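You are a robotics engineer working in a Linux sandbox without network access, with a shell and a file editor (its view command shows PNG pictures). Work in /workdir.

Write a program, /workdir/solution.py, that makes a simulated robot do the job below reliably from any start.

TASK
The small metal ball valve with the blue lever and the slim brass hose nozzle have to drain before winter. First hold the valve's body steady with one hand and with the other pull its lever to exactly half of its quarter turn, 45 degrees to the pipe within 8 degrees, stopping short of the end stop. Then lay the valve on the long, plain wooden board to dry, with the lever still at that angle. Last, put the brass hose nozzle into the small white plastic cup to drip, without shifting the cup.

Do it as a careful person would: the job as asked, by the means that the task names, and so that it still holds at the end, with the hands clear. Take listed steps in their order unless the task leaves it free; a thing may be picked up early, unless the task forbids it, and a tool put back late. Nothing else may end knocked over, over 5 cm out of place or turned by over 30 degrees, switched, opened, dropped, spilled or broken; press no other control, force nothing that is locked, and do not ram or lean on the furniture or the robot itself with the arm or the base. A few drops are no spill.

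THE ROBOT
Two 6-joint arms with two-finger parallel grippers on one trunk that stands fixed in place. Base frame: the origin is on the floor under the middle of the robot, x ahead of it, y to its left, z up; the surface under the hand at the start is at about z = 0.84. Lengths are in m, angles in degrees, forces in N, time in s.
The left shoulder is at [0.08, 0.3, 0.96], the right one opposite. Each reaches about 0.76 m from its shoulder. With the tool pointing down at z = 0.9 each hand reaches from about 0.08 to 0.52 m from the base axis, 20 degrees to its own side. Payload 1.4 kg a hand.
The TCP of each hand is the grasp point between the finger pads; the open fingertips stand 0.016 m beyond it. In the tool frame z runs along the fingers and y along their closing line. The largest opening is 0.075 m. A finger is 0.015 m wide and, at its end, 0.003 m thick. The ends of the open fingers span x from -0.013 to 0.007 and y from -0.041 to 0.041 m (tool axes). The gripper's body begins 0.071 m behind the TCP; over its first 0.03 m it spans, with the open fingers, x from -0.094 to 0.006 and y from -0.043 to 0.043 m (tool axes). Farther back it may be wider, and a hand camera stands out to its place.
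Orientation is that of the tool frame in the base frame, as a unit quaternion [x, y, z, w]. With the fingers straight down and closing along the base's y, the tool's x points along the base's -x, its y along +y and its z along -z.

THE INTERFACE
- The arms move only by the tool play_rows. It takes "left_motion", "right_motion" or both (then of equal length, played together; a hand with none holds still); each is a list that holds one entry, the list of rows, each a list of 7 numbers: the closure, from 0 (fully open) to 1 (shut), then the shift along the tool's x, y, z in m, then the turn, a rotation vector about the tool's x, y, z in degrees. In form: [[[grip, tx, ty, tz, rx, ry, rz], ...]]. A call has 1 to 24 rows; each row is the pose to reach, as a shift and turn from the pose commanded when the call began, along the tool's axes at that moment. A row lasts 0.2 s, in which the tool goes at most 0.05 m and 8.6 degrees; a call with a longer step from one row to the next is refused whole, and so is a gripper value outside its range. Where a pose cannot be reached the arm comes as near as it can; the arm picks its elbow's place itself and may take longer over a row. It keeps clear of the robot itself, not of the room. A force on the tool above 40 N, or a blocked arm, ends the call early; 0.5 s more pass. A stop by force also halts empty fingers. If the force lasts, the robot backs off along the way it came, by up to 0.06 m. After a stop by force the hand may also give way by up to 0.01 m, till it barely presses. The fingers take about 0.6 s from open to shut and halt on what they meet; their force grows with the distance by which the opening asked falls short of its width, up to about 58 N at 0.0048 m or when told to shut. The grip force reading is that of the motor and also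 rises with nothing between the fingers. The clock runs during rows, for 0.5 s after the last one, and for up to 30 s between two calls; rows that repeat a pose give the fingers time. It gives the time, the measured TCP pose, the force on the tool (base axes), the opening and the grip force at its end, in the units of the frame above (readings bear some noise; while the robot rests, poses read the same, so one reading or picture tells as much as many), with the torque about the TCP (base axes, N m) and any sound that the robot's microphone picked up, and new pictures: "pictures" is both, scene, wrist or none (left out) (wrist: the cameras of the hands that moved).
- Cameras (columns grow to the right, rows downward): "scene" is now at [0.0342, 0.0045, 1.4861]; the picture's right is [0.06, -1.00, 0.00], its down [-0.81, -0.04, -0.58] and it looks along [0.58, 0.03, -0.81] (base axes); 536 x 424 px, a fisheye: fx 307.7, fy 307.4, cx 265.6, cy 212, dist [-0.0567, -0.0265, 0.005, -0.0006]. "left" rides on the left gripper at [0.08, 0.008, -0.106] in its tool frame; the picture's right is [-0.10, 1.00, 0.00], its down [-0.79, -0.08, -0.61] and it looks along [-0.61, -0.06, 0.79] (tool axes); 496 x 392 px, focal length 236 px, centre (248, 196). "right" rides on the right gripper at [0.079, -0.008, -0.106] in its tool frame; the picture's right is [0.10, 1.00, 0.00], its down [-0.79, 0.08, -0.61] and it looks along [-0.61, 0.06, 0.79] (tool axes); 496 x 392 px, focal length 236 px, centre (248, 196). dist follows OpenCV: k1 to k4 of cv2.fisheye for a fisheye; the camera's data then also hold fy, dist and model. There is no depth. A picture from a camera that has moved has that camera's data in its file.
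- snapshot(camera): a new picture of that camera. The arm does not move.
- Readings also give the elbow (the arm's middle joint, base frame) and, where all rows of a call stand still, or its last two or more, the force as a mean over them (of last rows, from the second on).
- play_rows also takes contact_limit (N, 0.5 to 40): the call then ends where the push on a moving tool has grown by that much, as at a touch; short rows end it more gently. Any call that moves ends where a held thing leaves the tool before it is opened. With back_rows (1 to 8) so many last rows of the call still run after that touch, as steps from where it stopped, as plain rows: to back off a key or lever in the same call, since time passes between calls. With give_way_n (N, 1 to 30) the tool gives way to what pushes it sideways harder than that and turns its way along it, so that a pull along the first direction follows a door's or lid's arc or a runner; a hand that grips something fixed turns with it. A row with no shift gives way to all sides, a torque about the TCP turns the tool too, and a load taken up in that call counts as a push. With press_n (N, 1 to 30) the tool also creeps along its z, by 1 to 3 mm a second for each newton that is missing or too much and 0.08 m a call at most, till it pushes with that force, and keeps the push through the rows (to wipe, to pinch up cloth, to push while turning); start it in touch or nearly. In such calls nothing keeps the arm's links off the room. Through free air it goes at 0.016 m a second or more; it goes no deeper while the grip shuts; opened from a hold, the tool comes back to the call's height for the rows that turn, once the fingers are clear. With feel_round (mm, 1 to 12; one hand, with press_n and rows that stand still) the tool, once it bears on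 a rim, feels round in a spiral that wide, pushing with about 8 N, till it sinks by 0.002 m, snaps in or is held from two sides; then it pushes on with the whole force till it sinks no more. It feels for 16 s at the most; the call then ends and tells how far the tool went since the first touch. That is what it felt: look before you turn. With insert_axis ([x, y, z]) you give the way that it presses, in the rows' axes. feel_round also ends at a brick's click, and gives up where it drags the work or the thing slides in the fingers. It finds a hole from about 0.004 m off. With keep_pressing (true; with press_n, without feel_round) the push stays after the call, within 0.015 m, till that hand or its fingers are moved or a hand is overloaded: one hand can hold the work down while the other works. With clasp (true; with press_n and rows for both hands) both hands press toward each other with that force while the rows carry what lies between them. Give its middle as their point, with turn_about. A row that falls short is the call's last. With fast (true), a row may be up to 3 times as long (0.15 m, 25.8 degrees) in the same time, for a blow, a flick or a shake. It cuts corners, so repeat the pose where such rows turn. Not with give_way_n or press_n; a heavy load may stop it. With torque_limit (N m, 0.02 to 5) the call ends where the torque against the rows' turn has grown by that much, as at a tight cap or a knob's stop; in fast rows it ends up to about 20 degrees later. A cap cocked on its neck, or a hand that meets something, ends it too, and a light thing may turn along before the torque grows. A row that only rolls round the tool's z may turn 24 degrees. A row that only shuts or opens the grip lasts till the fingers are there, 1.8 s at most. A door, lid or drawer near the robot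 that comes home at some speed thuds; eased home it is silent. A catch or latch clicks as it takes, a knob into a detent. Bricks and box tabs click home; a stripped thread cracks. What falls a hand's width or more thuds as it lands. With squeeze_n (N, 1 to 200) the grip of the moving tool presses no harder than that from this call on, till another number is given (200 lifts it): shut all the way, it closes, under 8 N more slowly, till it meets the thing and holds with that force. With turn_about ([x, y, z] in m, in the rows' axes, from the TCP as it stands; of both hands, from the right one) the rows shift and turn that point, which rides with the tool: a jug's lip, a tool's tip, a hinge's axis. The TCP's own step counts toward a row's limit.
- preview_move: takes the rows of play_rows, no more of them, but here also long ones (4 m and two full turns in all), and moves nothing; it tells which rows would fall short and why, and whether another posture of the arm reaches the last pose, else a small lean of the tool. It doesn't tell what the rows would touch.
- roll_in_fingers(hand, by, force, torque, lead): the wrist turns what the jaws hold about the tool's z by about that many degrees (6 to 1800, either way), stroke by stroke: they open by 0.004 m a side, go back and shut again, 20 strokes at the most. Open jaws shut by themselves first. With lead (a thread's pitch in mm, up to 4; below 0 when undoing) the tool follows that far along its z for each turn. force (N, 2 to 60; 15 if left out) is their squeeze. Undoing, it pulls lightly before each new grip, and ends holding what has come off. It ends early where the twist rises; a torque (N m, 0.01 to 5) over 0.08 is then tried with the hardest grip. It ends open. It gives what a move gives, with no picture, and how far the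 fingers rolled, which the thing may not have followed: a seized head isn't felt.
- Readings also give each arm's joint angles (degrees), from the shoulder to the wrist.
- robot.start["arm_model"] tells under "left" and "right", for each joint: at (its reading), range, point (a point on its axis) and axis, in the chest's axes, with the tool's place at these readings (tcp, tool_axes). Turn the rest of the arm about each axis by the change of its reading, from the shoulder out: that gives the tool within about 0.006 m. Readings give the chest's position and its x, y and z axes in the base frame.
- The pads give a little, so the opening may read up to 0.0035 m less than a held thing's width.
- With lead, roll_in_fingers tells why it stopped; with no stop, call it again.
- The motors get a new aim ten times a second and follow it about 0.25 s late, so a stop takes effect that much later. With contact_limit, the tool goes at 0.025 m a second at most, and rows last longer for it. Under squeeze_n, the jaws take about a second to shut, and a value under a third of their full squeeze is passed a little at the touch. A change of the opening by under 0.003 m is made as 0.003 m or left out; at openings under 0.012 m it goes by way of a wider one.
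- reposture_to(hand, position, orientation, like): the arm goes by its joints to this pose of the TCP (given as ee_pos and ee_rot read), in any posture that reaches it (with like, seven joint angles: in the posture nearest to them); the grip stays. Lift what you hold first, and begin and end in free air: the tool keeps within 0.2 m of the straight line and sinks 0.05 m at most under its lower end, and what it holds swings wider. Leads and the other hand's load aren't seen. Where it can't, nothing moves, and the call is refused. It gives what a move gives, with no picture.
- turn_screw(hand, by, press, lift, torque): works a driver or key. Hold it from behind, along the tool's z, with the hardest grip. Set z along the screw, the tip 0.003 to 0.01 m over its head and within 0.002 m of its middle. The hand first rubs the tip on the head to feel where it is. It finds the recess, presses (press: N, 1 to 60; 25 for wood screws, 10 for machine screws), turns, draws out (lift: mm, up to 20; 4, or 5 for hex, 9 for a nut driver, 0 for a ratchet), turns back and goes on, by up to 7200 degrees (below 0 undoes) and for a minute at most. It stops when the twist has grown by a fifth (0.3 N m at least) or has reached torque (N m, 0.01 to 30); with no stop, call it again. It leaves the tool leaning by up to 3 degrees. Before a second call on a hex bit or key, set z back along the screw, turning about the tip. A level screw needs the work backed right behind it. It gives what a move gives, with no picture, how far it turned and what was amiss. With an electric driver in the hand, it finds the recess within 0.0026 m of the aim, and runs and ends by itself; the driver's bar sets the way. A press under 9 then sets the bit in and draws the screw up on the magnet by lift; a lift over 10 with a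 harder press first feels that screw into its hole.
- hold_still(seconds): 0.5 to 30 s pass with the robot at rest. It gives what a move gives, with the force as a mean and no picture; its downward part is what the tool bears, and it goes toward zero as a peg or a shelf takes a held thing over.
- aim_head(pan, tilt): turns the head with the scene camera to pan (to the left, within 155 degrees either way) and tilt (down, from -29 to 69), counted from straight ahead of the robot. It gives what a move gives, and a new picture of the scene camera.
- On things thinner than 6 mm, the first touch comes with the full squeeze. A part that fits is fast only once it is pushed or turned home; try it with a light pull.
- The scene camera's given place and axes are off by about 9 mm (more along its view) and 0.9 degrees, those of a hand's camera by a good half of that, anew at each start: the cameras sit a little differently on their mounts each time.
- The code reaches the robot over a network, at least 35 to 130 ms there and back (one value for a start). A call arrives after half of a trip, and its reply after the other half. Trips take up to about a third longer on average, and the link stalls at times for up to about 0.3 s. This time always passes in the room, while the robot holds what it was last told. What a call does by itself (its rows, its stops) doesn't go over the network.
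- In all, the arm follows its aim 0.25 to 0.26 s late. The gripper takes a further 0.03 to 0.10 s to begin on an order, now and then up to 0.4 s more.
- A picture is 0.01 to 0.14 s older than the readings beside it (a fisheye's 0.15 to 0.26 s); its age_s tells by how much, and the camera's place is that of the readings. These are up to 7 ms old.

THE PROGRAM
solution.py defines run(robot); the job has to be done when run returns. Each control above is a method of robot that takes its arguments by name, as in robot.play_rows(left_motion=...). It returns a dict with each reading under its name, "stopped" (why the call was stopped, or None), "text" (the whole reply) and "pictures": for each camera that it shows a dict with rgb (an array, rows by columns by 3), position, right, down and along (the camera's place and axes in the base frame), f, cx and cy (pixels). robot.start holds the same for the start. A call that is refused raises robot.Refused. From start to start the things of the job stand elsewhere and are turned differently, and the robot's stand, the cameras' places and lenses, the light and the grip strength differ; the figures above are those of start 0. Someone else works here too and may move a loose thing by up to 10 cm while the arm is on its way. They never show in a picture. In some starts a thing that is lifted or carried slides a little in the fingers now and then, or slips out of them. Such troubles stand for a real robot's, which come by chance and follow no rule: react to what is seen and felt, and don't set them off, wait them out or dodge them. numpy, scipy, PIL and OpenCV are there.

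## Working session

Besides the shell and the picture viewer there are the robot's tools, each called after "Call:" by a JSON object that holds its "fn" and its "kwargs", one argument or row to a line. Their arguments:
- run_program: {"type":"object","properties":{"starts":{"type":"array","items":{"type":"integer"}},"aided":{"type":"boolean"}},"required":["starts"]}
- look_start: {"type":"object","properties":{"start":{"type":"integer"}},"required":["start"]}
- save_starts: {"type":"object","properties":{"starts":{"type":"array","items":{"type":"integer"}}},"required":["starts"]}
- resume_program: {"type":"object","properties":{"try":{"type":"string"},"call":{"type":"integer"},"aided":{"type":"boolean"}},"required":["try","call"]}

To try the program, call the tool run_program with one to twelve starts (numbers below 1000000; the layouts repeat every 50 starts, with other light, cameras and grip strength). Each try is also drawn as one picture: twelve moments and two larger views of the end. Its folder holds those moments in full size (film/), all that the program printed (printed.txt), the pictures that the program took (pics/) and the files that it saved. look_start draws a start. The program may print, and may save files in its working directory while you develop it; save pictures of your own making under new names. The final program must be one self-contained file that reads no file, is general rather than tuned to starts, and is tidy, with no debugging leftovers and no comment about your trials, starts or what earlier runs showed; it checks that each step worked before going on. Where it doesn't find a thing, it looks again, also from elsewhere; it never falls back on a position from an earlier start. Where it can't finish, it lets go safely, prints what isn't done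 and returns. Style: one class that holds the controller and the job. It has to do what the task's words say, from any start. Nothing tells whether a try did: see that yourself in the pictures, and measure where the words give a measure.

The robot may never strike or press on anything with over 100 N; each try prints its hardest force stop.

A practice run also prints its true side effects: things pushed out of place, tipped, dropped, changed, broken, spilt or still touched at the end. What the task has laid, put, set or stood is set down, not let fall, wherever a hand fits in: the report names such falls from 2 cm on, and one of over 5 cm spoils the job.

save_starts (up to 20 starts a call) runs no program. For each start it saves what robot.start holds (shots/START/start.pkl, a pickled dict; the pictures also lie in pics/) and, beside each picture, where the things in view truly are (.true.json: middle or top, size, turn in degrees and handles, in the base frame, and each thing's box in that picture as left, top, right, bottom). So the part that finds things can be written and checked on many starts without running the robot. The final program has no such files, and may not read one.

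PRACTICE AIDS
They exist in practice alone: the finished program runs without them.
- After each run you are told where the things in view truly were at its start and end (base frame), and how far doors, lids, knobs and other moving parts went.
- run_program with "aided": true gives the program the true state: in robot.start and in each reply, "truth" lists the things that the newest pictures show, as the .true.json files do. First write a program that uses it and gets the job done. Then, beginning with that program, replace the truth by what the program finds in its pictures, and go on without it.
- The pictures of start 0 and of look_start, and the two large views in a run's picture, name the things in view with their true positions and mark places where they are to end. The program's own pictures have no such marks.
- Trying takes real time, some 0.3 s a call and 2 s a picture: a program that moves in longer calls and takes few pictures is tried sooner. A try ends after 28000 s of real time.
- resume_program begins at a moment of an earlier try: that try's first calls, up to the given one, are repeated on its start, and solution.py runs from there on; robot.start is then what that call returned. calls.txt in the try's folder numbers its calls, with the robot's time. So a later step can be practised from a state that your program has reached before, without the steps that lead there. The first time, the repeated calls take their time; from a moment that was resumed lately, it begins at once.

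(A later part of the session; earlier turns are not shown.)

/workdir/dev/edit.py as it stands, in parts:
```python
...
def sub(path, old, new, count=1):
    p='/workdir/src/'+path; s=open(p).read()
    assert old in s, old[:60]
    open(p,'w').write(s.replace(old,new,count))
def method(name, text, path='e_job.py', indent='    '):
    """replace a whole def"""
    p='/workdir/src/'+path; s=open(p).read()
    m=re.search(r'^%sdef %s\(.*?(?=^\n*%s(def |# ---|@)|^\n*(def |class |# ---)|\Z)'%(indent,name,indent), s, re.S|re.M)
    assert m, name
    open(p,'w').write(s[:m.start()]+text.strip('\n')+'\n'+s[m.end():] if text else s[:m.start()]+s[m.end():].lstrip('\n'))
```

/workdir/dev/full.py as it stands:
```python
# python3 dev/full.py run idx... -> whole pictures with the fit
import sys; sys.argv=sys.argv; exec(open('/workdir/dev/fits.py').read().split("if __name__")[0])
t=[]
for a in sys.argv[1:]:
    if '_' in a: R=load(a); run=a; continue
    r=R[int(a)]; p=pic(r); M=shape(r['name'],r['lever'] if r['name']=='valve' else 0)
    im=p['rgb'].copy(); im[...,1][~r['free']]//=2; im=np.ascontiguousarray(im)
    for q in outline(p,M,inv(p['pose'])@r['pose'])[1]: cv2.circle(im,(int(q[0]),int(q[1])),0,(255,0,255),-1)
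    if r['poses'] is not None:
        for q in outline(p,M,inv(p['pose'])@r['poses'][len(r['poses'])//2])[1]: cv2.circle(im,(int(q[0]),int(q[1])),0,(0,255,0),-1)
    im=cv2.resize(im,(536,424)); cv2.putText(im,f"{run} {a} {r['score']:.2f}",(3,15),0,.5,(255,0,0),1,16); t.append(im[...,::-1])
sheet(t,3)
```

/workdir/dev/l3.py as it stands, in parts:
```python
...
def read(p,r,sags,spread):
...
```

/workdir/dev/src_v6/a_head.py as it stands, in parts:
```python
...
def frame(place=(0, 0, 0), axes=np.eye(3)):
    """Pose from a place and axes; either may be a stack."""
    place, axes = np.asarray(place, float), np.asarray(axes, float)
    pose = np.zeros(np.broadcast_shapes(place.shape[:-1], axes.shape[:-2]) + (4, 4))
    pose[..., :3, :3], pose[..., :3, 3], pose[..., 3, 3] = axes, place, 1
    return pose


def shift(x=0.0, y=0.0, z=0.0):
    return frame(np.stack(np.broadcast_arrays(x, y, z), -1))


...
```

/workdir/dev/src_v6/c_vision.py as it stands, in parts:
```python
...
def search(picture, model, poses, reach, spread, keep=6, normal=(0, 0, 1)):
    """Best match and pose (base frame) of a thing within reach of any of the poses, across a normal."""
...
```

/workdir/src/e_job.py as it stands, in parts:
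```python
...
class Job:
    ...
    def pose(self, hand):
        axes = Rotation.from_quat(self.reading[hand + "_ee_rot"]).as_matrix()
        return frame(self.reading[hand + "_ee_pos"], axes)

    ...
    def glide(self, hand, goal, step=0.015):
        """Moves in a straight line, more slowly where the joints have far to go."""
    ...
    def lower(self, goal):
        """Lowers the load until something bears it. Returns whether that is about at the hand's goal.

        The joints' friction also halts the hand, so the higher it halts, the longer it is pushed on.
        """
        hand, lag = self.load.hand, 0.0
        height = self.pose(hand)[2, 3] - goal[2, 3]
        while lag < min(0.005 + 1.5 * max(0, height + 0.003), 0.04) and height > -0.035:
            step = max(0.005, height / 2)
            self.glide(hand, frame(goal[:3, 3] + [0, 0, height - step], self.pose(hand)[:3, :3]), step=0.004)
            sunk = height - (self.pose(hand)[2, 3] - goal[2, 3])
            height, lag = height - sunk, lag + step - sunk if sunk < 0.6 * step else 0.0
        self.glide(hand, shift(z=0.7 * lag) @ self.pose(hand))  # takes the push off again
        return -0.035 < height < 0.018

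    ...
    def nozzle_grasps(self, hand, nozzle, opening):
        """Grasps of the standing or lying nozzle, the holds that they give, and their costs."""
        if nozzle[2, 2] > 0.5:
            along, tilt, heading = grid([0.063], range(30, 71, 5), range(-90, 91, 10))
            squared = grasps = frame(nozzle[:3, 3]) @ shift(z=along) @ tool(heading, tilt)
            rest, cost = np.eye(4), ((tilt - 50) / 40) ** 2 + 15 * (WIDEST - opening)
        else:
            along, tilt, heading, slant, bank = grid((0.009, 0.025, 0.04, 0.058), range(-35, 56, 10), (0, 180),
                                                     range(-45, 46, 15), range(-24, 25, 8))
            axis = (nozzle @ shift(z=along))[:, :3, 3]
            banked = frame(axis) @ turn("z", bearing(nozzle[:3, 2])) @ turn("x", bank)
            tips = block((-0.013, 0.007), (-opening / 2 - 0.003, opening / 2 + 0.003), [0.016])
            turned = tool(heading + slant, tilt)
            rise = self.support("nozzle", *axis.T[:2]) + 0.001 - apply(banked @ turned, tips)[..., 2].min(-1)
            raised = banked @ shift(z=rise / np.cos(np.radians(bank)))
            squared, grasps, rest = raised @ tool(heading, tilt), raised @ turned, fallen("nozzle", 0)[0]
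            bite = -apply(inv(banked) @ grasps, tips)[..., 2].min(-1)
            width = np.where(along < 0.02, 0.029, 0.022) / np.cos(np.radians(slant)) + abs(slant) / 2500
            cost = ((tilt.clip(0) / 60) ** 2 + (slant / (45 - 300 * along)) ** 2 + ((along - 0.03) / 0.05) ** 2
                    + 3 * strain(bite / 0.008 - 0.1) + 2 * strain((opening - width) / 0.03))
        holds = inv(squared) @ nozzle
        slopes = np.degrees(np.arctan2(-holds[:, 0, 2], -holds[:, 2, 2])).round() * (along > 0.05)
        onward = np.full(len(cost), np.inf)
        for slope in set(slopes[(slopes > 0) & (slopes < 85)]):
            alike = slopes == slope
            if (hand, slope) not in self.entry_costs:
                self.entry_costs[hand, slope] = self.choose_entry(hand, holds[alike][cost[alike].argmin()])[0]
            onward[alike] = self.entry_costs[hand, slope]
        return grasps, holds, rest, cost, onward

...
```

```bash
cd /workdir; cat > /tmp/e6.py <<'EOF'
import sys; sys.path.insert(0,'dev')
from edit import *
sub('e_job.py','''            step = max(0.005, height / 2)
            self.glide(hand, frame(goal[:3, 3] + [0, 0, height - step], self.pose(hand)[:3, :3]), step=0.004)
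''','''            step = max(0.005, height / 2)
            aside = (goal - self.pose(hand))[:2, 3] * (height > 0.008 and not lag)  # no steering once it may touch
            self.glide(hand, shift(*aside, -step) @ self.pose(hand), step=0.004)
''')
sub('e_job.py','((tilt - 50) / 40) ** 2 + 15','((tilt - 45) / 40) ** 2 + 15')
EOF
python3 /tmp/e6.py; dev/build.sh dev/dbg.py
```

```text
(no output)
```

Call:
{"fn": "run_program", "kwargs": {
  "starts": [46,47,49,25,63,45,48,39],
  "aided": true
}}

```text
start 46: the program ran to its end; ended at 216 s after 136 calls; force stops 0; side effects: none; picture: runs/040_start46/film.png
truly, at the start (base frame, m): ball valve middle [0.462, -0.059, 0.862], turned 122.0 degrees; ball valve lever middle [0.454, -0.046, 0.888], turned to 0.0 degrees (shut 90.0, open 0.0); oak shelf board middle [0.416, 0.142, 0.85], turned -148.0 degrees; hose nozzle middle [0.682, 0.043, 0.882], turned 54.0 degrees; mixing cup middle [0.622, 0.167, 0.873], turned 13.0 degrees; chore list middle [0.535, -0.23, 0.84], its own corners [[0.584, -0.156, 0.84], [0.474, -0.165, 0.84], [0.486, -0.305, 0.84], [0.596, -0.295, 0.84]], 100% lying open; trailer hubcap middle [0.44, -0.5, 0.853], turned -90.0 degrees; wheel cloth middle [0.677, -0.397, 0.843], its own corners [[0.746, -0.472, 0.844], [0.749, -0.333, 0.843], [0.611, -0.325, 0.845], [0.608, -0.464, 0.843]], 100% lying open; tin of paste wax middle [0.73, -0.21, 0.853], turned 90.0 degrees; waxing brush middle [0.746, 0.157, 0.882], turned 90.0 degrees; sanding block middle [0.74, -0.05, 0.855], turned 90.0 degrees; spray bottle middle [0.75, -0.55, 0.975], turned -70.0 degrees; spray bottle trigger middle [0.737, -0.516, 1.065], turned to -0.0 degrees (shut 0.0, open 20.0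)
truly, at the end (base frame, m): ball valve middle [0.424, 0.146, 0.882], turned 33.0 degrees; ball valve lever middle [0.438, 0.142, 0.908], turned to 45.2 degrees (shut 90.0, open 0.0); oak shelf board middle [0.416, 0.142, 0.85], turned -148.0 degrees; hose nozzle middle [0.632, 0.171, 0.887], turned 30.0 degrees; mixing cup middle [0.623, 0.167, 0.873], turned 13.0 degrees; trailer hubcap middle [0.44, -0.5, 0.853], turned -90.0 degrees; chore list middle [0.535, -0.23, 0.84], its own corners [[0.584, -0.156, 0.84], [0.474, -0.165, 0.84], [0.486, -0.305, 0.84], [0.596, -0.295, 0.84]], 100% lying open; wheel cloth middle [0.677, -0.397, 0.843], its own corners [[0.746, -0.472, 0.844], [0.749, -0.333, 0.843], [0.611, -0.325, 0.845], [0.608, -0.464, 0.843]], 100% lying open; spray bottle trigger middle [0.737, -0.516, 1.065], turned to -0.0 degrees (shut 0.0, open 20.0)
truly, parts that move: ball valve lever turns from 90 (shut) to 0 (open) degrees: 0 at the start, 0 to 45.2 on the way, 45.2 at the end; spray bottle trigger turns from 0 (shut) to 20 (open) degrees: -0 at the start, -0 to -0 on the way, -0 at the end; second garage door section turns from -4 (shut) to 100 (open) degrees: 0 at the start, 0 to 0 on the way, 0 at the end
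Done.

start 47: the program ran to its end; ended at 184 s after 123 calls; force stops 0; side effects: none; picture: runs/040_start47/film.png
truly, at the start (base frame, m): ball valve middle [0.574, -0.163, 0.862], turned 11.0 degrees; ball valve lever middle [0.589, -0.16, 0.888], turned to 0.0 degrees (shut 90.0, open 0.0); oak shelf board middle [0.444, -0.074, 0.85], turned 88.0 degrees; hose nozzle middle [0.586, -0.108, 0.882], turned -180.0 degrees; mixing cup middle [0.456, 0.165, 0.873], turned 1.0 degrees; chore list middle [0.535, -0.28, 0.84], its own corners [[0.584, -0.206, 0.84], [0.474, -0.215, 0.84], [0.486, -0.355, 0.84], [0.596, -0.345, 0.84]], 100% lying open; trailer hubcap middle [0.44, -0.55, 0.853], turned -90.0 degrees; wheel cloth middle [0.677, -0.447, 0.843], its own corners [[0.746, -0.522, 0.844], [0.749, -0.383, 0.843], [0.611, -0.375, 0.845], [0.608, -0.514, 0.843]], 100% lying open; tin of paste wax middle [0.73, -0.26, 0.853], turned 90.0 degrees; sanding block middle [0.74, -0.1, 0.855], turned 90.0 degrees; waxing brush middle [0.72, 0.068, 0.882], turned 90.0 degrees
truly, at the end (base frame, m): ball valve middle [0.452, -0.07, 0.882], turned 87.0 degrees; ball valve lever middle [0.463, -0.06, 0.908], turned to 44.8 degrees (shut 90.0, open 0.0); oak shelf board middle [0.444, -0.074, 0.85], turned 88.0 degrees; hose nozzle middle [0.459, 0.169, 0.887], turned 156.0 degrees; mixing cup middle [0.456, 0.165, 0.873], turned 1.0 degrees; trailer hubcap middle [0.44, -0.55, 0.853], turned -90.0 degrees; chore list middle [0.535, -0.28, 0.84], its own corners [[0.584, -0.206, 0.84], [0.474, -0.215, 0.84], [0.486, -0.355, 0.84], [0.596, -0.345, 0.84]], 100% lying open; wheel cloth middle [0.677, -0.447, 0.843], its own corners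 [[0.746, -0.522, 0.844], [0.749, -0.383, 0.843], [0.611, -0.375, 0.845], [0.608, -0.514, 0.843]], 100% lying open; tin of paste wax middle [0.73, -0.26, 0.853], turned 90.0 degrees
truly, parts that move: ball valve lever turns from 90 (shut) to 0 (open) degrees: 0 at the start, 0 to 44.8 on the way, 44.8 at the end; spray bottle trigger turns from 0 (shut) to 20 (open) degrees: -0 at the start, -0 to -0 on the way, -0 at the end
Done.

start 49: the program ran to its end; ended at 162 s after 109 calls; force stops 0; side effects: none; picture: runs/040_start49/film.png
truly, at the start (base frame, m): ball valve middle [0.608, -0.088, 0.862], turned 64.0 degrees; ball valve lever middle [0.615, -0.075, 0.888], turned to 0.0 degrees (shut 90.0, open 0.0); oak shelf board middle [0.392, -0.031, 0.85], turned -93.0 degrees; hose nozzle middle [0.594, 0.059, 0.882], turned -30.0 degrees; mixing cup middle [0.586, 0.184, 0.873], turned -78.0 degrees; chore list middle [0.535, -0.28, 0.84], its own corners [[0.584, -0.206, 0.84], [0.474, -0.215, 0.84], [0.486, -0.355, 0.84], [0.596, -0.345, 0.84]], 100% lying open; trailer hubcap middle [0.44, -0.55, 0.853], turned -90.0 degrees; wheel cloth middle [0.677, -0.447, 0.843], its own corners [[0.746, -0.522, 0.844], [0.749, -0.383, 0.843], [0.611, -0.375, 0.845], [0.608, -0.514, 0.843]], 100% lying open; tin of paste wax middle [0.73, -0.26, 0.853], turned 90.0 degrees; sanding block middle [0.74, -0.1, 0.855], turned 90.0 degrees; waxing brush middle [0.782, 0.107, 0.882], turned 90.0 degrees
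truly, at the end (base frame, m): ball valve middle [0.386, -0.022, 0.882], turned 90.0 degrees; ball valve lever middle [0.396, -0.011, 0.908], turned to 44.2 degrees (shut 90.0, open 0.0); oak shelf board middle [0.392, -0.031, 0.85], turned -93.0 degrees; hose nozzle middle [0.591, 0.187, 0.887], turned -42.0 degrees; mixing cup middle [0.586, 0.184, 0.873], turned -78.0 degrees; trailer hubcap middle [0.44, -0.55, 0.853], turned -90.0 degrees; chore list middle [0.535, -0.28, 0.84], its own corners [[0.584, -0.206, 0.84], [0.474, -0.215, 0.84], [0.486, -0.355, 0.84], [0.596, -0.345, 0.84]], 100% lying open; wheel cloth middle [0.677, -0.447, 0.843], its own corners [[0.746, -0.522, 0.844], [0.749, -0.383, 0.843], [0.611, -0.375, 0.845], [0.608, -0.514, 0.843]], 100% lying open; tin of paste wax middle [0.73, -0.26, 0.853], turned 90.0 degrees
truly, parts that move: ball valve lever turns from 90 (shut) to 0 (open) degrees: 0 at the start, 0 to 44.2 on the way, 44.2 at the end; spray bottle trigger turns from 0 (shut) to 20 (open) degrees: -0 at the start, -0 to -0 on the way, -0 at the end
Done.

start 25: the program ran to its end; ended at 201 s after 135 calls; force stops 0; side effects: mixing cup was pushed out of place; picture: runs/040_start25/film.png
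truly, at the start (base frame, m): ball valve middle [0.573, -0.068, 0.862], turned 104.0 degrees; ball valve lever middle [0.569, -0.054, 0.888], turned to 0.0 degrees (shut 90.0, open 0.0); oak shelf board middle [0.478, 0.094, 0.85], turned 176.0 degrees; hose nozzle middle [0.734, 0.093, 0.882], turned -151.0 degrees; mixing cup middle [0.701, 0.194, 0.873], turned 103.0 degrees; chore list middle [0.585, -0.28, 0.84], its own corners [[0.634, -0.206, 0.84], [0.524, -0.215, 0.84], [0.536, -0.355, 0.84], [0.646, -0.345, 0.84]], 100% lying open; trailer hubcap middle [0.49, -0.55, 0.853], turned -90.0 degrees; wheel cloth middle [0.727, -0.447, 0.843], its own corners [[0.796, -0.522, 0.844], [0.799, -0.383, 0.843], [0.661, -0.375, 0.845], [0.658, -0.514, 0.843]], 100% lying open; tin of paste wax middle [0.78, -0.26, 0.853], turned 90.0 degrees; sanding block middle [0.79, -0.1, 0.855], turned 90.0 degrees
truly, at the end (base frame, m): ball valve middle [0.479, 0.103, 0.882], turned -3.0 degrees; ball valve lever middle [0.489, 0.092, 0.908], turned to 45.5 degrees (shut 90.0, open 0.0); oak shelf board middle [0.478, 0.094, 0.85], turned 176.0 degrees; hose nozzle middle [0.644, 0.241, 0.887], turned 179.0 degrees; mixing cup middle [0.654, 0.229, 0.873], turned 106.0 degrees; trailer hubcap middle [0.49, -0.55, 0.853], turned -90.0 degrees; chore list middle [0.585, -0.28, 0.84], its own corners [[0.634, -0.206, 0.84], [0.524, -0.215, 0.84], [0.536, -0.355, 0.84], [0.646, -0.345, 0.84]], 100% lying open
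truly, parts that move: ball valve lever turns from 90 (shut) to 0 (open) degrees: 0 at the start, 0 to 45.5 on the way, 45.5 at the end; second garage door section turns from -4 (shut) to 100 (open) degrees: 0 at the start, 0 to 0 on the way, 0 at the end
Done.

start 63: the program ran to its end; ended at 288 s after 193 calls; force stops 0; side effects: none; picture: runs/040_start63/film.png
truly, at the start (base frame, m): ball valve middle [0.678, 0.009, 0.862], turned -97.0 degrees; ball valve lever middle [0.676, -0.006, 0.888], turned to 0.0 degrees (shut 90.0, open 0.0); oak shelf board middle [0.464, 0.101, 0.85], turned 136.0 degrees; hose nozzle middle [0.713, 0.083, 0.882], turned 90.0 degrees; mixing cup middle [0.7, 0.194, 0.873], turned -16.0 degrees; chore list middle [0.585, -0.28, 0.84], its own corners [[0.634, -0.206, 0.84], [0.524, -0.215, 0.84], [0.536, -0.355, 0.84], [0.646, -0.345, 0.84]], 100% lying open; trailer hubcap middle [0.49, -0.55, 0.853], turned -90.0 degrees; wheel cloth middle [0.727, -0.447, 0.843], its own corners [[0.796, -0.522, 0.844], [0.799, -0.383, 0.843], [0.661, -0.375, 0.845], [0.658, -0.514, 0.843]], 100% lying open; tin of paste wax middle [0.78, -0.26, 0.853], turned 90.0 degrees; sanding block middle [0.79, -0.1, 0.855], turned 90.0 degrees
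truly, at the end (base frame, m): ball valve middle [0.495, 0.08, 0.882], turned -7.0 degrees; ball valve lever middle [0.504, 0.068, 0.908], turned to 46.3 degrees (shut 90.0, open 0.0); oak shelf board middle [0.464, 0.101, 0.85], turned 136.0 degrees; hose nozzle middle [0.713, 0.194, 0.887], turned 99.0 degrees; mixing cup middle [0.71, 0.197, 0.873], turned -11.0 degrees; trailer hubcap middle [0.49, -0.55, 0.853], turned -90.0 degrees; chore list middle [0.585, -0.28, 0.84], its own corners [[0.634, -0.206, 0.84], [0.524, -0.215, 0.84], [0.536, -0.355, 0.84], [0.646, -0.345, 0.84]], 100% lying open
truly, parts that move: ball valve lever turns from 90 (shut) to 0 (open) degrees: 0 at the start, 0 to 46.3 on the way, 46.3 at the end
Done.

start 45: the program ran to its end; ended at 417 s after 232 calls; force stops 0; side effects: none; picture: runs/040_start45/film.png
truly, at the start (base frame, m): ball valve middle [0.569, -0.073, 0.862], turned -84.0 degrees; ball valve lever middle [0.571, -0.088, 0.888], turned to 0.0 degrees (shut 90.0, open 0.0); oak shelf board middle [0.454, 0.022, 0.85], turned 95.0 degrees; hose nozzle middle [0.626, -0.067, 0.882], turned 92.0 degrees; mixing cup middle [0.589, 0.128, 0.873], turned 5.0 degrees; chore list middle [0.585, -0.28, 0.84], its own corners [[0.634, -0.206, 0.84], [0.524, -0.215, 0.84], [0.536, -0.355, 0.84], [0.646, -0.345, 0.84]], 100% lying open; trailer hubcap middle [0.49, -0.55, 0.853], turned -90.0 degrees; wheel cloth middle [0.727, -0.447, 0.843], its own corners [[0.796, -0.522, 0.844], [0.799, -0.383, 0.843], [0.661, -0.375, 0.845], [0.658, -0.514, 0.843]], 100% lying open; tin of paste wax middle [0.78, -0.26, 0.853], turned 90.0 degrees; waxing brush middle [0.736, 0.107, 0.882], turned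 90.0 degrees; sanding block middle [0.79, -0.1, 0.855], turned 90.0 degrees
truly, at the end (base frame, m): ball valve middle [0.468, 0.029, 0.882], turned 92.0 degrees; ball valve lever middle [0.478, 0.04, 0.908], turned to 44.2 degrees (shut 90.0, open 0.0); oak shelf board middle [0.454, 0.022, 0.85], turned 95.0 degrees; hose nozzle middle [0.601, 0.134, 0.887], turned 95.0 degrees; mixing cup middle [0.591, 0.128, 0.873], turned 7.0 degrees; trailer hubcap middle [0.49, -0.55, 0.853], turned -90.0 degrees; chore list middle [0.57, -0.281, 0.84], its own corners [[0.608, -0.2, 0.84], [0.501, -0.225, 0.84], [0.532, -0.361, 0.84], [0.639, -0.337, 0.84]], 100% lying open; wheel cloth middle [0.727, -0.447, 0.843], its own corners [[0.796, -0.522, 0.844], [0.799, -0.383, 0.843], [0.661, -0.375, 0.845], [0.658, -0.514, 0.843]], 100% lying open
truly, parts that move: ball valve lever turns from 90 (shut) to 0 (open) degrees: 0 at the start, 0 to 44.2 on the way, 44.2 at the end; spray bottle trigger turns from 0 (shut) to 20 (open) degrees: -0 at the start, -0 to -0 on the way, -0 at the end
Done.

start 48: the program ran to its end; ended at 183 s after 121 calls; force stops 0; side effects: none; picture: runs/040_start48/film.png
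truly, at the start (base frame, m): ball valve middle [0.619, -0.191, 0.862], turned -68.0 degrees; ball valve lever middle [0.625, -0.205, 0.888], turned to 0.0 degrees (shut 90.0, open 0.0); oak shelf board middle [0.49, -0.04, 0.85], turned 99.0 degrees; hose nozzle middle [0.69, -0.027, 0.882], turned 7.0 degrees; mixing cup middle [0.6, 0.141, 0.873], turned -160.0 degrees; chore list middle [0.585, -0.33, 0.84], its own corners [[0.634, -0.256, 0.84], [0.524, -0.265, 0.84], [0.536, -0.405, 0.84], [0.646, -0.395, 0.84]], 100% lying open; trailer hubcap middle [0.49, -0.6, 0.853], turned -90.0 degrees; tin of paste wax middle [0.78, -0.31, 0.853], turned 90.0 degrees; wheel cloth middle [0.727, -0.497, 0.843], its own corners [[0.796, -0.572, 0.844], [0.799, -0.433, 0.843], [0.661, -0.425, 0.845], [0.658, -0.564, 0.843]], 100% lying open; sanding block middle [0.79, -0.15, 0.855], turned 90.0 degrees
truly, at the end (base frame, m): ball valve middle [0.496, -0.034, 0.882], turned 96.0 degrees; ball valve lever middle [0.506, -0.022, 0.908], turned to 45.0 degrees (shut 90.0, open 0.0); oak shelf board middle [0.49, -0.04, 0.85], turned 99.0 degrees; hose nozzle middle [0.612, 0.138, 0.887], turned -9.0 degrees; mixing cup middle [0.605, 0.139, 0.873], turned -161.0 degrees; chore list middle [0.585, -0.33, 0.84], its own corners [[0.634, -0.256, 0.84], [0.524, -0.265, 0.84], [0.536, -0.405, 0.84], [0.646, -0.395, 0.84]], 100% lying open; trailer hubcap middle [0.49, -0.6, 0.853], turned -90.0 degrees
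truly, parts that move: ball valve lever turns from 90 (shut) to 0 (open) degrees: 0 at the start, 0 to 45 on the way, 45 at the end
Done.

start 39: the program ran to its end; ended at 203 s after 128 calls; force stops 0; side effects: none; picture: runs/040_start39/film.png
truly, at the start (base frame, m): ball valve middle [0.575, -0.036, 0.862], turned 55.0 degrees; ball valve lever middle [0.583, -0.024, 0.888], turned to 0.0 degrees (shut 90.0, open 0.0); oak shelf board middle [0.442, 0.031, 0.85], turned -88.0 degrees; hose nozzle middle [0.541, 0.054, 0.882], turned -88.0 degrees; mixing cup middle [0.555, 0.255, 0.873], turned -62.0 degrees; chore list middle [0.585, -0.23, 0.84], its own corners [[0.634, -0.156, 0.84], [0.524, -0.165, 0.84], [0.536, -0.305, 0.84], [0.646, -0.295, 0.84]], 100% lying open; trailer hubcap middle [0.49, -0.5, 0.853], turned -90.0 degrees; wheel cloth middle [0.727, -0.397, 0.843], its own corners [[0.796, -0.472, 0.844], [0.799, -0.333, 0.843], [0.661, -0.325, 0.845], [0.658, -0.464, 0.843]], 100% lying open; tin of paste wax middle [0.78, -0.21, 0.853], turned 90.0 degrees; waxing brush middle [0.77, 0.102, 0.882], turned 90.0 degrees
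truly, at the end (base frame, m): ball valve middle [0.446, 0.039, 0.882], turned 95.0 degrees; ball valve lever middle [0.455, 0.051, 0.908], turned to 41.9 degrees (shut 90.0, open 0.0); oak shelf board middle [0.442, 0.031, 0.85], turned -88.0 degrees; hose nozzle middle [0.554, 0.26, 0.887], turned -94.0 degrees; mixing cup middle [0.556, 0.254, 0.873], turned -62.0 degrees; trailer hubcap middle [0.49, -0.5, 0.853], turned -90.0 degrees; chore list middle [0.585, -0.23, 0.84], its own corners [[0.634, -0.156, 0.84], [0.524, -0.165, 0.84], [0.536, -0.305, 0.84], [0.646, -0.295, 0.84]], 100% lying open; wheel cloth middle [0.727, -0.397, 0.843], its own corners [[0.796, -0.472, 0.844], [0.799, -0.333, 0.843], [0.661, -0.325, 0.845], [0.658, -0.464, 0.843]], 100% lying open
truly, parts that move: ball valve lever turns from 90 (shut) to 0 (open) degrees: 0 at the start, 0 to 41.9 on the way, 41.9 at the end
Done.
```

```bash
cd /workdir; awk '/> drain_nozzle/{f=1} f' runs/040_start25/log.txt | grep -v head_error | cut -c1-170 | head -120
```

```text
> drain_nozzle t=114 #73
  > nozzle_in_cup t=114 #73
    > survey cup t=114 #73
      fit19 cup 0.67 [702 195 841|0 0 0] d [32, 36, 1]
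      fit20 cup 0.67 [702 196 841|-6 0 0] d [-1, 0, 1]
    board[474 98 840|-4 0 0] nozzle[723 92 840|0 0 0] cup[702 196 840|-6 0 0] valve[478 107 860|-3 0 0]
  = nozzle_in_cup False
  > survey nozzle cup t=120 #75
    fit21 nozzle 0.47 [724 92 840|0 0 0] d [-26, 412, 0]
    fit22 cup 0.66 [702 196 841|0 0 0] d [32, 36, 1]
    fit23 cup 0.66 [703 196 840|18 0 0] d [1, 0, 0]
  board[474 98 840|-4 0 0] nozzle[724 92 840|0 0 0] cup[703 196 840|18 0 0] valve[478 107 860|-3 0 0]
  > pick nozzle t=122 #77
    choose_grasp <nozzle left c1.28 o52 D [0 0 63|150 65 180]>
    travel l [658 130 964|150 65 180] miss [1, 2, 15] clear 60 #78 F [2, 0, 2]
    fit24 nozzle 0.56 [743 78 859|0 -1 0] d [18, -14, 19]
    = find [743 78 859|0 -1 0]
    choose_grasp <nozzle left c2.23 o75 D [0 0 63|160 65 180]>
    > take <nozzle left c2.23 o75 D [0 0 63|160 65 180]> [743 78 859|0 -1 0] t=127 #79
      travel l [699 94 958|159 66 179] miss [-3, -1, -4] clear 20 #80 F [-9, 4, -1]
      fit25 nozzle 0.56 [738 80 857|0 1 -1] d [-3, 3, -2]
      settle l [718 89 931|163 65 -177] miss [0, -2, 0] clear 19 #82 F [-11, 4, 0]
      fit26 nozzle 0.57 [736 84 857|0 0 -1] d [-3, 4, -1]
      settle l [736 85 920|163 65 -177] miss [0, -1, 0] clear 12 #84 F [-11, 3, 0]
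      fit27 nozzle 0.56 [735 86 857|0 -1 -2] d [-2, 3, 0]
      settle l [733 89 920|164 67 -175] miss [-1, 1, -3] clear 9 #88 F [0, 0, -3]
         TRUE hose nozzle ([0.734, 0.093, 0.883], -151.0, 0)
      grip l 0.017 7.1
      grip l 0.0162 60.1
         TRUE hose nozzle ([0.73, 0.094, 0.941], -151.0, 0)
      fit28 nozzle 0.48 [740 83 915|0 -1 -2] d [8, -5, -2]
      hold [-8 5 65|160 65 180] 0.0162
  > stand_nozzle t=144 #92
       TRUE hose nozzle ([0.617, 0.266, 0.963], -139.0, 26)
    travel l [628 264 1007|170 42 180] miss [1, 0, -13] clear 75 #93 F [11, 0, 2]
    fit29 cup 0.48 [707 195 865|18 0 -1] d [-6, 4, 25]
    = find_cup [706 196 865|0 0 0]
    fit30 nozzle 0.55 [608 265 929|12 28 12] d [2, -1, -2]
    hold [-12 7 64|161 71 -179] 0.0162
       TRUE hose nozzle ([0.649, 0.215, 0.987], -140.0, 6)
    settle l [653 208 1029|171 61 -179] miss [-2, 2, -4] clear 51 #96 F [2, 0, 0]
    fit31 cup 0.36 [683 200 875|0 -3 1] d [-25, 4, 10]
       TRUE hose nozzle ([0.672, 0.208, 1.011], -141.0, 5)
       TRUE hose nozzle ([0.673, 0.208, 1.0], -141.0, 5)
       TRUE hose nozzle ([0.673, 0.208, 0.994], -141.0, 5)
    settle l [674 203 1032|171 61 -179] miss [0, 0, -1] clear 56 #100 F [0, 0, 1]
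    > confirm_cup t=154 #100
      fit32 cup 0.65 [712 193 840|0 0 0] d [-37, 33, 0]
      fit33 cup 0.65 [711 192 841|48 0 0] d [-1, 0, 1]
       TRUE hose nozzle ([0.674, 0.207, 0.95], -141.0, 5)
    settle l [674 203 986|171 61 -179] miss [1, 0, 1] clear 13 #102 F [2, 0, 1]
    > lower [674 203 946|171 61 -179] t=156 #102
      . [682.6, 201.1, 984.3]
         TRUE hose nozzle ([0.683, 0.206, 0.948], -141.0, 4)
      . [688.4, 199.8, 983.1]
         TRUE hose nozzle ([0.689, 0.204, 0.947], -142.0, 7)
      . [692.4, 199.8, 980.6]
         TRUE hose nozzle ([0.693, 0.203, 0.946], -142.0, 13)
      . [677.7, 202.1, 967.7]
         TRUE hose nozzle ([0.673, 0.208, 0.933], -141.0, 22)
         TRUE mixing cup ([0.658, 0.216, 0.874], 100.0, 1)
    = lower False
    ! drain_nozzle/stand_nozzle: RuntimeError('the nozzle does not go into the cup')
> recover t=162 #106
     TRUE mixing cup ([0.656, 0.217, 0.873], 100.0, 0)
     TRUE hose nozzle ([0.673, 0.208, 0.954], -141.0, 23)
     TRUE hose nozzle ([0.672, 0.208, 0.96], -140.0, 24)
  settle l [678 202 1000|170 62 180] miss [0, 0, -4] clear 21 #109 F [-4, 1, -3]
> drain_nozzle t=166 #109
  > survey nozzle cup t=166 #109
       TRUE hose nozzle ([0.714, 0.106, 0.94], -150.0, 22)
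    travel l [726 92 1003|164 66 -175] miss [0, 3, -4] clear 63 #110 F [-11, 3, -5]
       TRUE hose nozzle ([0.72, 0.104, 0.965], -151.0, 19)
    fit34 cup 0.58 [666 213 840|0 0 0] d [-4, -27, 0]
    fit35 cup 0.59 [665 217 840|24 1 0] d [-47, 25, 0]
  board[484 94 840|-4 0 0] cup[665 217 840|24 0 0] valve[487 103 860|-3 0 0]
  > stand_nozzle t=170 #112
       TRUE hose nozzle ([0.558, 0.236, 0.976], -164.0, 48)
    travel l [569 229 1007|141 36 -179] miss [1, -4, -8] clear 69 #113 F [9, -1, 2]
    fit36 cup 0.53 [666 216 858|24 -3 -3] d [-2, 0, 18]
    = find_cup [661 217 858|0 0 0]
    fit37 nozzle 0.36 [550 235 936|-16 33 13] d [1, -4, -2]
    hold [-16 11 64|160 71 180] 0.0162
       TRUE hose nozzle ([0.617, 0.263, 0.987], -171.0, 23)
    settle l [620 259 1023|140 61 180] miss [0, 1, -1] clear 46 #116 F [8, -1, 1]
    fit38 cup 0.50 [662 219 856|0 -2 2] d [0, 1, -2]
       TRUE hose nozzle ([0.651, 0.237, 0.995], -172.0, 21)
       TRUE hose nozzle ([0.653, 0.236, 0.985], -172.0, 21)
       TRUE hose nozzle ([0.654, 0.233, 0.978], -172.0, 21)
    settle l [656 228 1013|140 61 180] miss [1, -2, -2] clear 37 #120 F [7, 2, 3]
    > confirm_cup t=181 #120
         TRUE hose nozzle ([0.654, 0.233, 0.977], -172.0, 21)
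      fit39 cup 0.66 [666 217 840|0 0 0] d [-4, -23, 0]
      fit40 cup 0.66 [666 217 841|30 0 0] d [1, 0, 1]
       TRUE hose nozzle ([0.655, 0.233, 0.936], -172.0, 22)
       TRUE mixing cup ([0.655, 0.227, 0.875], 107.0, 6)
    settle l [656 228 967|140 61 180] miss [2, -1, 2] clear -5 #122 F [-4, 0, 0]
    > lower [656 228 927|140 61 180] t=183 #122
      . [656.1, 227.0, 946.4]
         TRUE hose nozzle ([0.654, 0.233, 0.913], -172.0, 22)
         TRUE mixing cup ([0.652, 0.229, 0.873], 104.0, 0)
      . [655.1, 228.0, 937.0]
         TRUE hose nozzle ([0.653, 0.233, 0.904], -172.0, 22)
      . [655.4, 227.8, 931.2]
         TRUE hose nozzle ([0.653, 0.233, 0.898], -172.0, 22)
      . [655.8, 227.5, 927.6]
         TRUE hose nozzle ([0.654, 0.233, 0.894], -172.0, 22)
      . [655.4, 227.2, 921.6]
         TRUE hose nozzle ([0.653, 0.233, 0.889], -172.0, 22)
      . [657.6, 227.1, 921.8]
         TRUE hose nozzle ([0.656, 0.233, 0.889], -172.0, 21)
      . [657.5, 228.1, 921.9]
    = lower True
       TRUE hose nozzle ([0.644, 0.241, 0.887], 179.0, 0)
       TRUE mixing cup ([0.654, 0.229, 0.873], 106.0, 0)
    grip l 0.021 0.0
    grip l 0.025 0.0
  > nozzle_in_cup t=196 #132
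    > survey cup t=196 #132
      travel l [330 360 1030|180 10 180] miss [2, 0, 6] clear 179 #133 F [6, 2, 4]
```

```bash
cd /workdir; awk '/> stand_nozzle/{f=1} f' runs/040_start63/log.txt | cut -c1-150 | head -52;  awk '/> stand_nozzle/{f=1} f' runs/040_start48/log.txt | cut -c1-150 | sed -n 12,45p
```

```text
  > stand_nozzle t=258 #170
       TRUE hose nozzle ([0.622, 0.268, 0.961], 99.0, 20)
    travel l [630 268 1004|171 42 -179] miss [0, 0, -16] clear 74 #171 F [12, -1, 2]
    fit55 cup 0.67 [716 196 854|6 -1 -4] d [2, -1, 14]
    = find_cup [714 199 854|0 0 0]
    fit56 nozzle 0.60 [611 270 927|11 16 5] d [0, 0, 0]
    hold [0 0 63|161 57 -179] 0.0171
       TRUE hose nozzle ([0.665, 0.214, 0.984], 101.0, 5)
    settle l [663 208 1015|171 62 -179] miss [-1, 3, -1] clear 45 #174 F [12, -1, 2]
    fit57 cup 0.58 [712 186 852|0 -2 -4] d [-3, -11, -2]
       TRUE hose nozzle ([0.709, 0.193, 0.993], 101.0, 6)
       TRUE hose nozzle ([0.71, 0.192, 0.98], 101.0, 5)
       TRUE hose nozzle ([0.71, 0.192, 0.976], 101.0, 5)
    settle l [707 191 1005|171 62 -179] miss [0, 0, -1] clear 36 #178 F [0, 0, 1]
    > confirm_cup t=268 #178
      fit58 cup 0.68 [715 198 840|0 0 0] d [-35, 38, 0]
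      fit59 cup 0.68 [714 198 840|-12 0 0] d [2, -1, 0]
       TRUE hose nozzle ([0.711, 0.192, 0.931], 101.0, 4)
    settle l [709 190 960|171 59 -179] miss [0, 1, 0] clear -9 #180 F [-14, 2, -3]
    > lower [709 190 920|171 59 -179] t=271 #180
      . [710.2, 189.4, 941.5]
         TRUE hose nozzle ([0.712, 0.192, 0.913], 101.0, 4)
      . [709.9, 189.9, 930.2]
         TRUE hose nozzle ([0.711, 0.192, 0.902], 101.0, 4)
      . [709.6, 190.2, 924.2]
         TRUE hose nozzle ([0.711, 0.192, 0.896], 101.0, 4)
      . [709.1, 190.0, 920.0]
         TRUE hose nozzle ([0.711, 0.192, 0.892], 101.0, 4)
      . [708.8, 189.9, 915.9]
         TRUE hose nozzle ([0.71, 0.192, 0.888], 101.0, 4)
      . [710.5, 189.8, 915.9]
         TRUE hose nozzle ([0.712, 0.192, 0.887], 101.0, 4)
      . [710.5, 189.5, 916.3]
    = lower True
       TRUE hose nozzle ([0.713, 0.193, 0.887], 99.0, 1)
    grip l 0.022 0.2
       TRUE hose nozzle ([0.713, 0.194, 0.887], 99.0, 0)
    grip l 0.026 0.1
  > nozzle_in_cup t=282 #190
    > survey cup t=282 #190
      travel l [330 360 1030|180 10 180] miss [2, -3, 4] clear 176 #191 F [6, 0, 3]
      fit60 cup 0.48 [713 198 841|0 0 0] d [-37, 38, 1]
      fit61 cup 0.58 [713 198 841|30 0 0] d [0, 0, 1]
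    board[465 105 840|135 0 0] cup[713 198 840|30 0 0] valve[497 84 860|-8 0 0] nozzle[714 189 853|11 -3 -1]
  = nozzle_in_cup True
       TRUE hose nozzle ([0.606, 0.139, 0.979], -13.0, 6)
       TRUE hose nozzle ([0.605, 0.139, 0.968], -13.0, 6)
    settle l [601 137 997|120 60 -180] miss [0, 0, -4] clear 28 #104 F [2, 1, 0]
    > confirm_cup t=162 #104
      fit33 cup 0.56 [611 136 840|0 0 0] d [21, -24, 0]
      fit34 cup 0.59 [611 136 840|54 0 0] d [0, 0, 0]
       TRUE hose nozzle ([0.605, 0.137, 0.932], -13.0, 6)
       TRUE hose nozzle ([0.604, 0.137, 0.925], -13.0, 6)
    settle l [601 137 951|120 60 -180] miss [0, -1, -2] clear -15 #107 F [0, 1, 0]
    > lower [601 137 911|120 60 -180] t=164 #107
      . [600.8, 136.2, 931.6]
         TRUE hose nozzle ([0.604, 0.137, 0.907], -13.0, 6)
      . [600.6, 136.8, 921.4]
         TRUE hose nozzle ([0.604, 0.137, 0.897], -13.0, 6)
      . [601.0, 136.6, 916.5]
         TRUE hose nozzle ([0.604, 0.137, 0.892], -13.0, 6)
      . [601.8, 135.9, 912.4]
         TRUE hose nozzle ([0.606, 0.137, 0.888], -13.0, 6)
      . [603.8, 136.2, 911.9]
         TRUE hose nozzle ([0.608, 0.136, 0.888], -13.0, 6)
      . [605.2, 135.3, 911.7]
         TRUE hose nozzle ([0.61, 0.136, 0.888], -13.0, 5)
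         TRUE mixing cup ([0.601, 0.14, 0.873], -160.0, 0)
      . [607.0, 135.3, 911.2]
         TRUE hose nozzle ([0.611, 0.135, 0.888], -14.0, 5)
         TRUE mixing cup ([0.603, 0.14, 0.873], -160.0, 0)
      . [606.2, 135.3, 911.9]
    = lower True
       TRUE hose nozzle ([0.612, 0.138, 0.887], -10.0, 0)
       TRUE mixing cup ([0.605, 0.139, 0.873], -161.0, 0)
    grip l 0.0228 0.1
    grip l 0.0267 0.1
  > nozzle_in_cup t=178 #118
    > survey cup t=178 #118
```

```bash
cd /workdir; python3 dev/full.py 040_start25 28 29 30 31 37 38; grep -n 'TRUE mixing cup' -B6 runs/040_start63/log.txt | cut -c1-150 | sed -n 8,40p
```

```text
53-    = choose_nudge (46.131 arr)
54-    > take <valve left c12.91 o75 - [-31 0 21|-145 52 180]> [659 62 850|-88 -3 0] t=47 #26
55-      travel l [634 127 913|131 54 -176] miss [2, -1, 7] clear 11 #27 F [2, 1, 1]
56-      fit13 valve 0.64 [656 64 850|-88 -3 0] d [-3, 2, -1]
57-      head_error [-0.009, -0.003, 0.0] [656 66 840|-88 0 0]
58:         TRUE mixing cup ([0.701, 0.194, 0.873], -15.0, 0)
59:         TRUE mixing cup ([0.703, 0.195, 0.873], -16.0, 0)
60-      settle l [643 113 883|130 55 -177] miss [-1, -1, -1] clear 2 #30 F [0, 1, 2]
61-      fit14 valve 0.62 [655 69 849|-87 -3 0] d [-1, 5, -1]
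62-      head_error [-0.008, -0.008, 0.0] [655 70 840|-87 0 0]
63:         TRUE mixing cup ([0.706, 0.196, 0.873], -14.0, 0)
64:         TRUE mixing cup ([0.71, 0.197, 0.873], -11.0, 0)
```

View /workdir/pics/m.png

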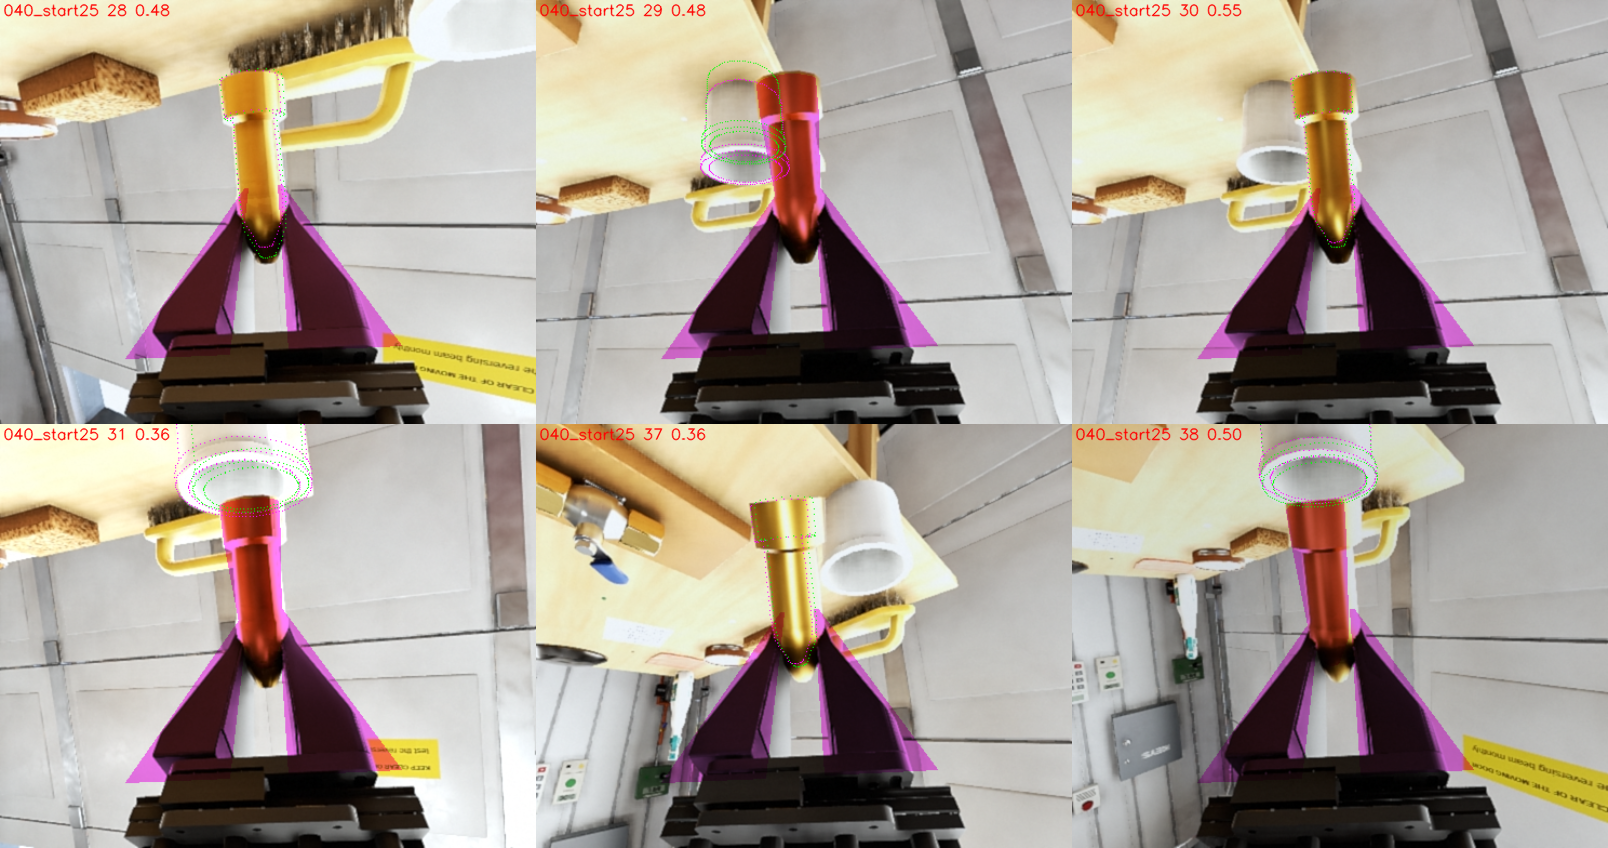

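```bash
cd /workdir; cat > dev/cupstat.py <<'EOF'
import re,glob,sys,numpy as np
for f in sorted(glob.glob('/workdir/runs/0[3-9]*/log.txt')):
    if f.split('/')[-2][:3]<sys.argv[1]: continue
    L=open(f).read().split('\n'); cup=noz=None
    for i,l in enumerate(L):
        m=re.search(r'TRUE mixing cup \(\[(.*?)\]',l)
        if m: cup=np.array(eval(m[1]))*1000
        if '= find_cup' not in l or cup is None: continue
        first=np.array(re.search(r'\[(.*?)\|',l)[1].split(),float); s1=float(L[i-1].split()[2])
        rest=L[i+1:i+60]; k=[n for n,x in enumerate(rest) if re.search(r'fit\d+ cup',x)]
        if not k: continue
        k=k[0]; s2=float(rest[k].split()[2]); d=np.array(eval(rest[k].split(' d ')[1]),float)
        e=[n for n,x in enumerate(rest) if n>k and 'settle' in x]
        if not e: continue
        nz=[re.search(r'TRUE hose nozzle \(\[(.*?)\], (.*?), (.*?)\)',x) for x in rest[:e[0]]]; nz=[m for m in nz if m]
        if not nz: continue
        noz=np.array(eval(nz[-1][1]))*1000; miss=np.array(eval(re.search(r'miss (\[.*?\])',rest[e[0]])[1]))
        now=noz-miss-cup-[0,0,-33+91+42.5]
        used=s2>(.3 if f.split('/')[-2][:3]>'035' else .25)
        e1,e2=(now-d,now) if used else (now,now+d)
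        hold=[x for x in rest[:k] if 'hold' in x][0].split('|')[1].split()[1]
        print(f.split('/')[-2],'cup',cup[:2].astype(int),'tilt',hold,'first %.2f'%s1,e1.round().astype(int),'%2.0f'%np.hypot(*e1[:2]),'second %.2f'%s2,e2.round().astype(int),'%2.0f'%np.hypot(*e2[:2]), '' if used else 'unused')
EOF
python3 dev/cupstat.py 034
```

```text
034_start32 cup [596  14] tilt 66 first 0.55 [-4 -3 -2]  5 second 0.17 [ 3 -1 -4]  3 unused
034_start40 cup [673 141] tilt 66 first 0.44 [-5  0 -4]  5 second 0.11 [ 0  4 -4]  4 unused
034_start51 cup [610  83] tilt 69 first 0.55 [-2 -3 -4]  4 second 0.11 [ 7 -1 -6]  7 unused
034_start69 cup [560 140] tilt 46 first 0.57 [-1  3 -6]  3 second 0.37 [-4 -1 -6]  4 
034_start70 cup [621 173] tilt 59 first 0.61 [-2  3 -2]  4 second 0.10 [-5 11  4] 12 unused
034_start72 cup [698   0] tilt 61 first 0.43 [-10  -5  -2] 11 second 0.21 [-5  0 -4]  5 unused
035_start25 cup [700 194] tilt 64 first 0.61 [7 6 4]  9 second 0.53 [ 5 -2  4]  5 
035_start37 cup [590  79] tilt 56 first 0.65 [-13  -7   0] 15 second 0.51 [-9 -6 -2] 11 
035_start45 cup [589 128] tilt 65 first 0.62 [-1  7  4]  7 second 0.65 [ 4  6 -2]  7 
035_start48 cup [600 141] tilt 72 first 0.50 [-13  -7   0] 15 second 0.20 [-2 -3  4]  4 unused
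035_start48 cup [600 141] tilt 48 first 0.62 [ 2  2 -2]  3 second 0.53 [ 5 -1  2]  5 
035_start64 cup [568 202] tilt 55 first 0.58 [1 0 4]  1 second 0.61 [4 4 2]  6 
039_start35 cup [611 233] tilt 54 first 0.64 [-2  4  2]  4 second 0.62 [-2  5  4]  5 
039_start36 cup [656 200] tilt 48 first 0.45 [-10   6   4] 12 second 0.48 [-7  6 -2]  9 
039_start38 cup [511 110] tilt 54 first 0.58 [ 0 -2  0]  2 second 0.62 [2 0 2]  2 
039_start39 cup [555 255] tilt 54 first 0.62 [-6  3 -2]  7 second 0.63 [-5 -1  0]  5 
039_start41 cup [665 105] tilt 53 first 0.60 [-5  1 -2]  5 second 0.48 [-4  4 -2]  6 
039_start42 cup [582  45] tilt 62 first 0.58 [-8 -5  2]  9 second 0.48 [-5 -1  0]  5 
039_start43 cup [654 144] tilt 53 first 0.60 [-6  1  2]  6 second 0.53 [-3  0  2]  3 
039_start44 cup [602 149] tilt 64 first 0.51 [  7 -14   6] 16 second 0.35 [13  1 -2] 13 
040_start25 cup [701 194] tilt 71 first 0.48 [-3 10 12] 10 second 0.36 [-28  14  22] 31 
040_start25 cup [656 217] tilt 71 first 0.53 [-3 17  8] 17 second 0.50 [-3 18  6] 18 
040_start39 cup [555 255] tilt 42 first 0.55 [-6  1  0]  6 second 0.61 [-7  1  2]  7 
040_start45 cup [589 128] tilt 67 first 0.62 [0 6 6]  6 second 0.57 [ 4  6 -2]  7 
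040_start46 cup [622 167] tilt 56 first 0.60 [7 3 0]  8 second 0.60 [5 3 2]  6 
040_start47 cup [456 165] tilt 57 first 0.61 [ 1 -1  0]  1 second 0.60 [0 1 2]  1 
040_start48 cup [600 141] tilt 65 first 0.62 [7 0 0]  7 second 0.55 [ 5 -2 -2]  5 
040_start49 cup [586 184] tilt 43 first 0.55 [0 0 2]  0 second 0.55 [1 3 2]  3 
040_start63 cup [710 197] tilt 57 first 0.67 [3 6 6]  7 second 0.58 [ 0 -5  4]  5 
```

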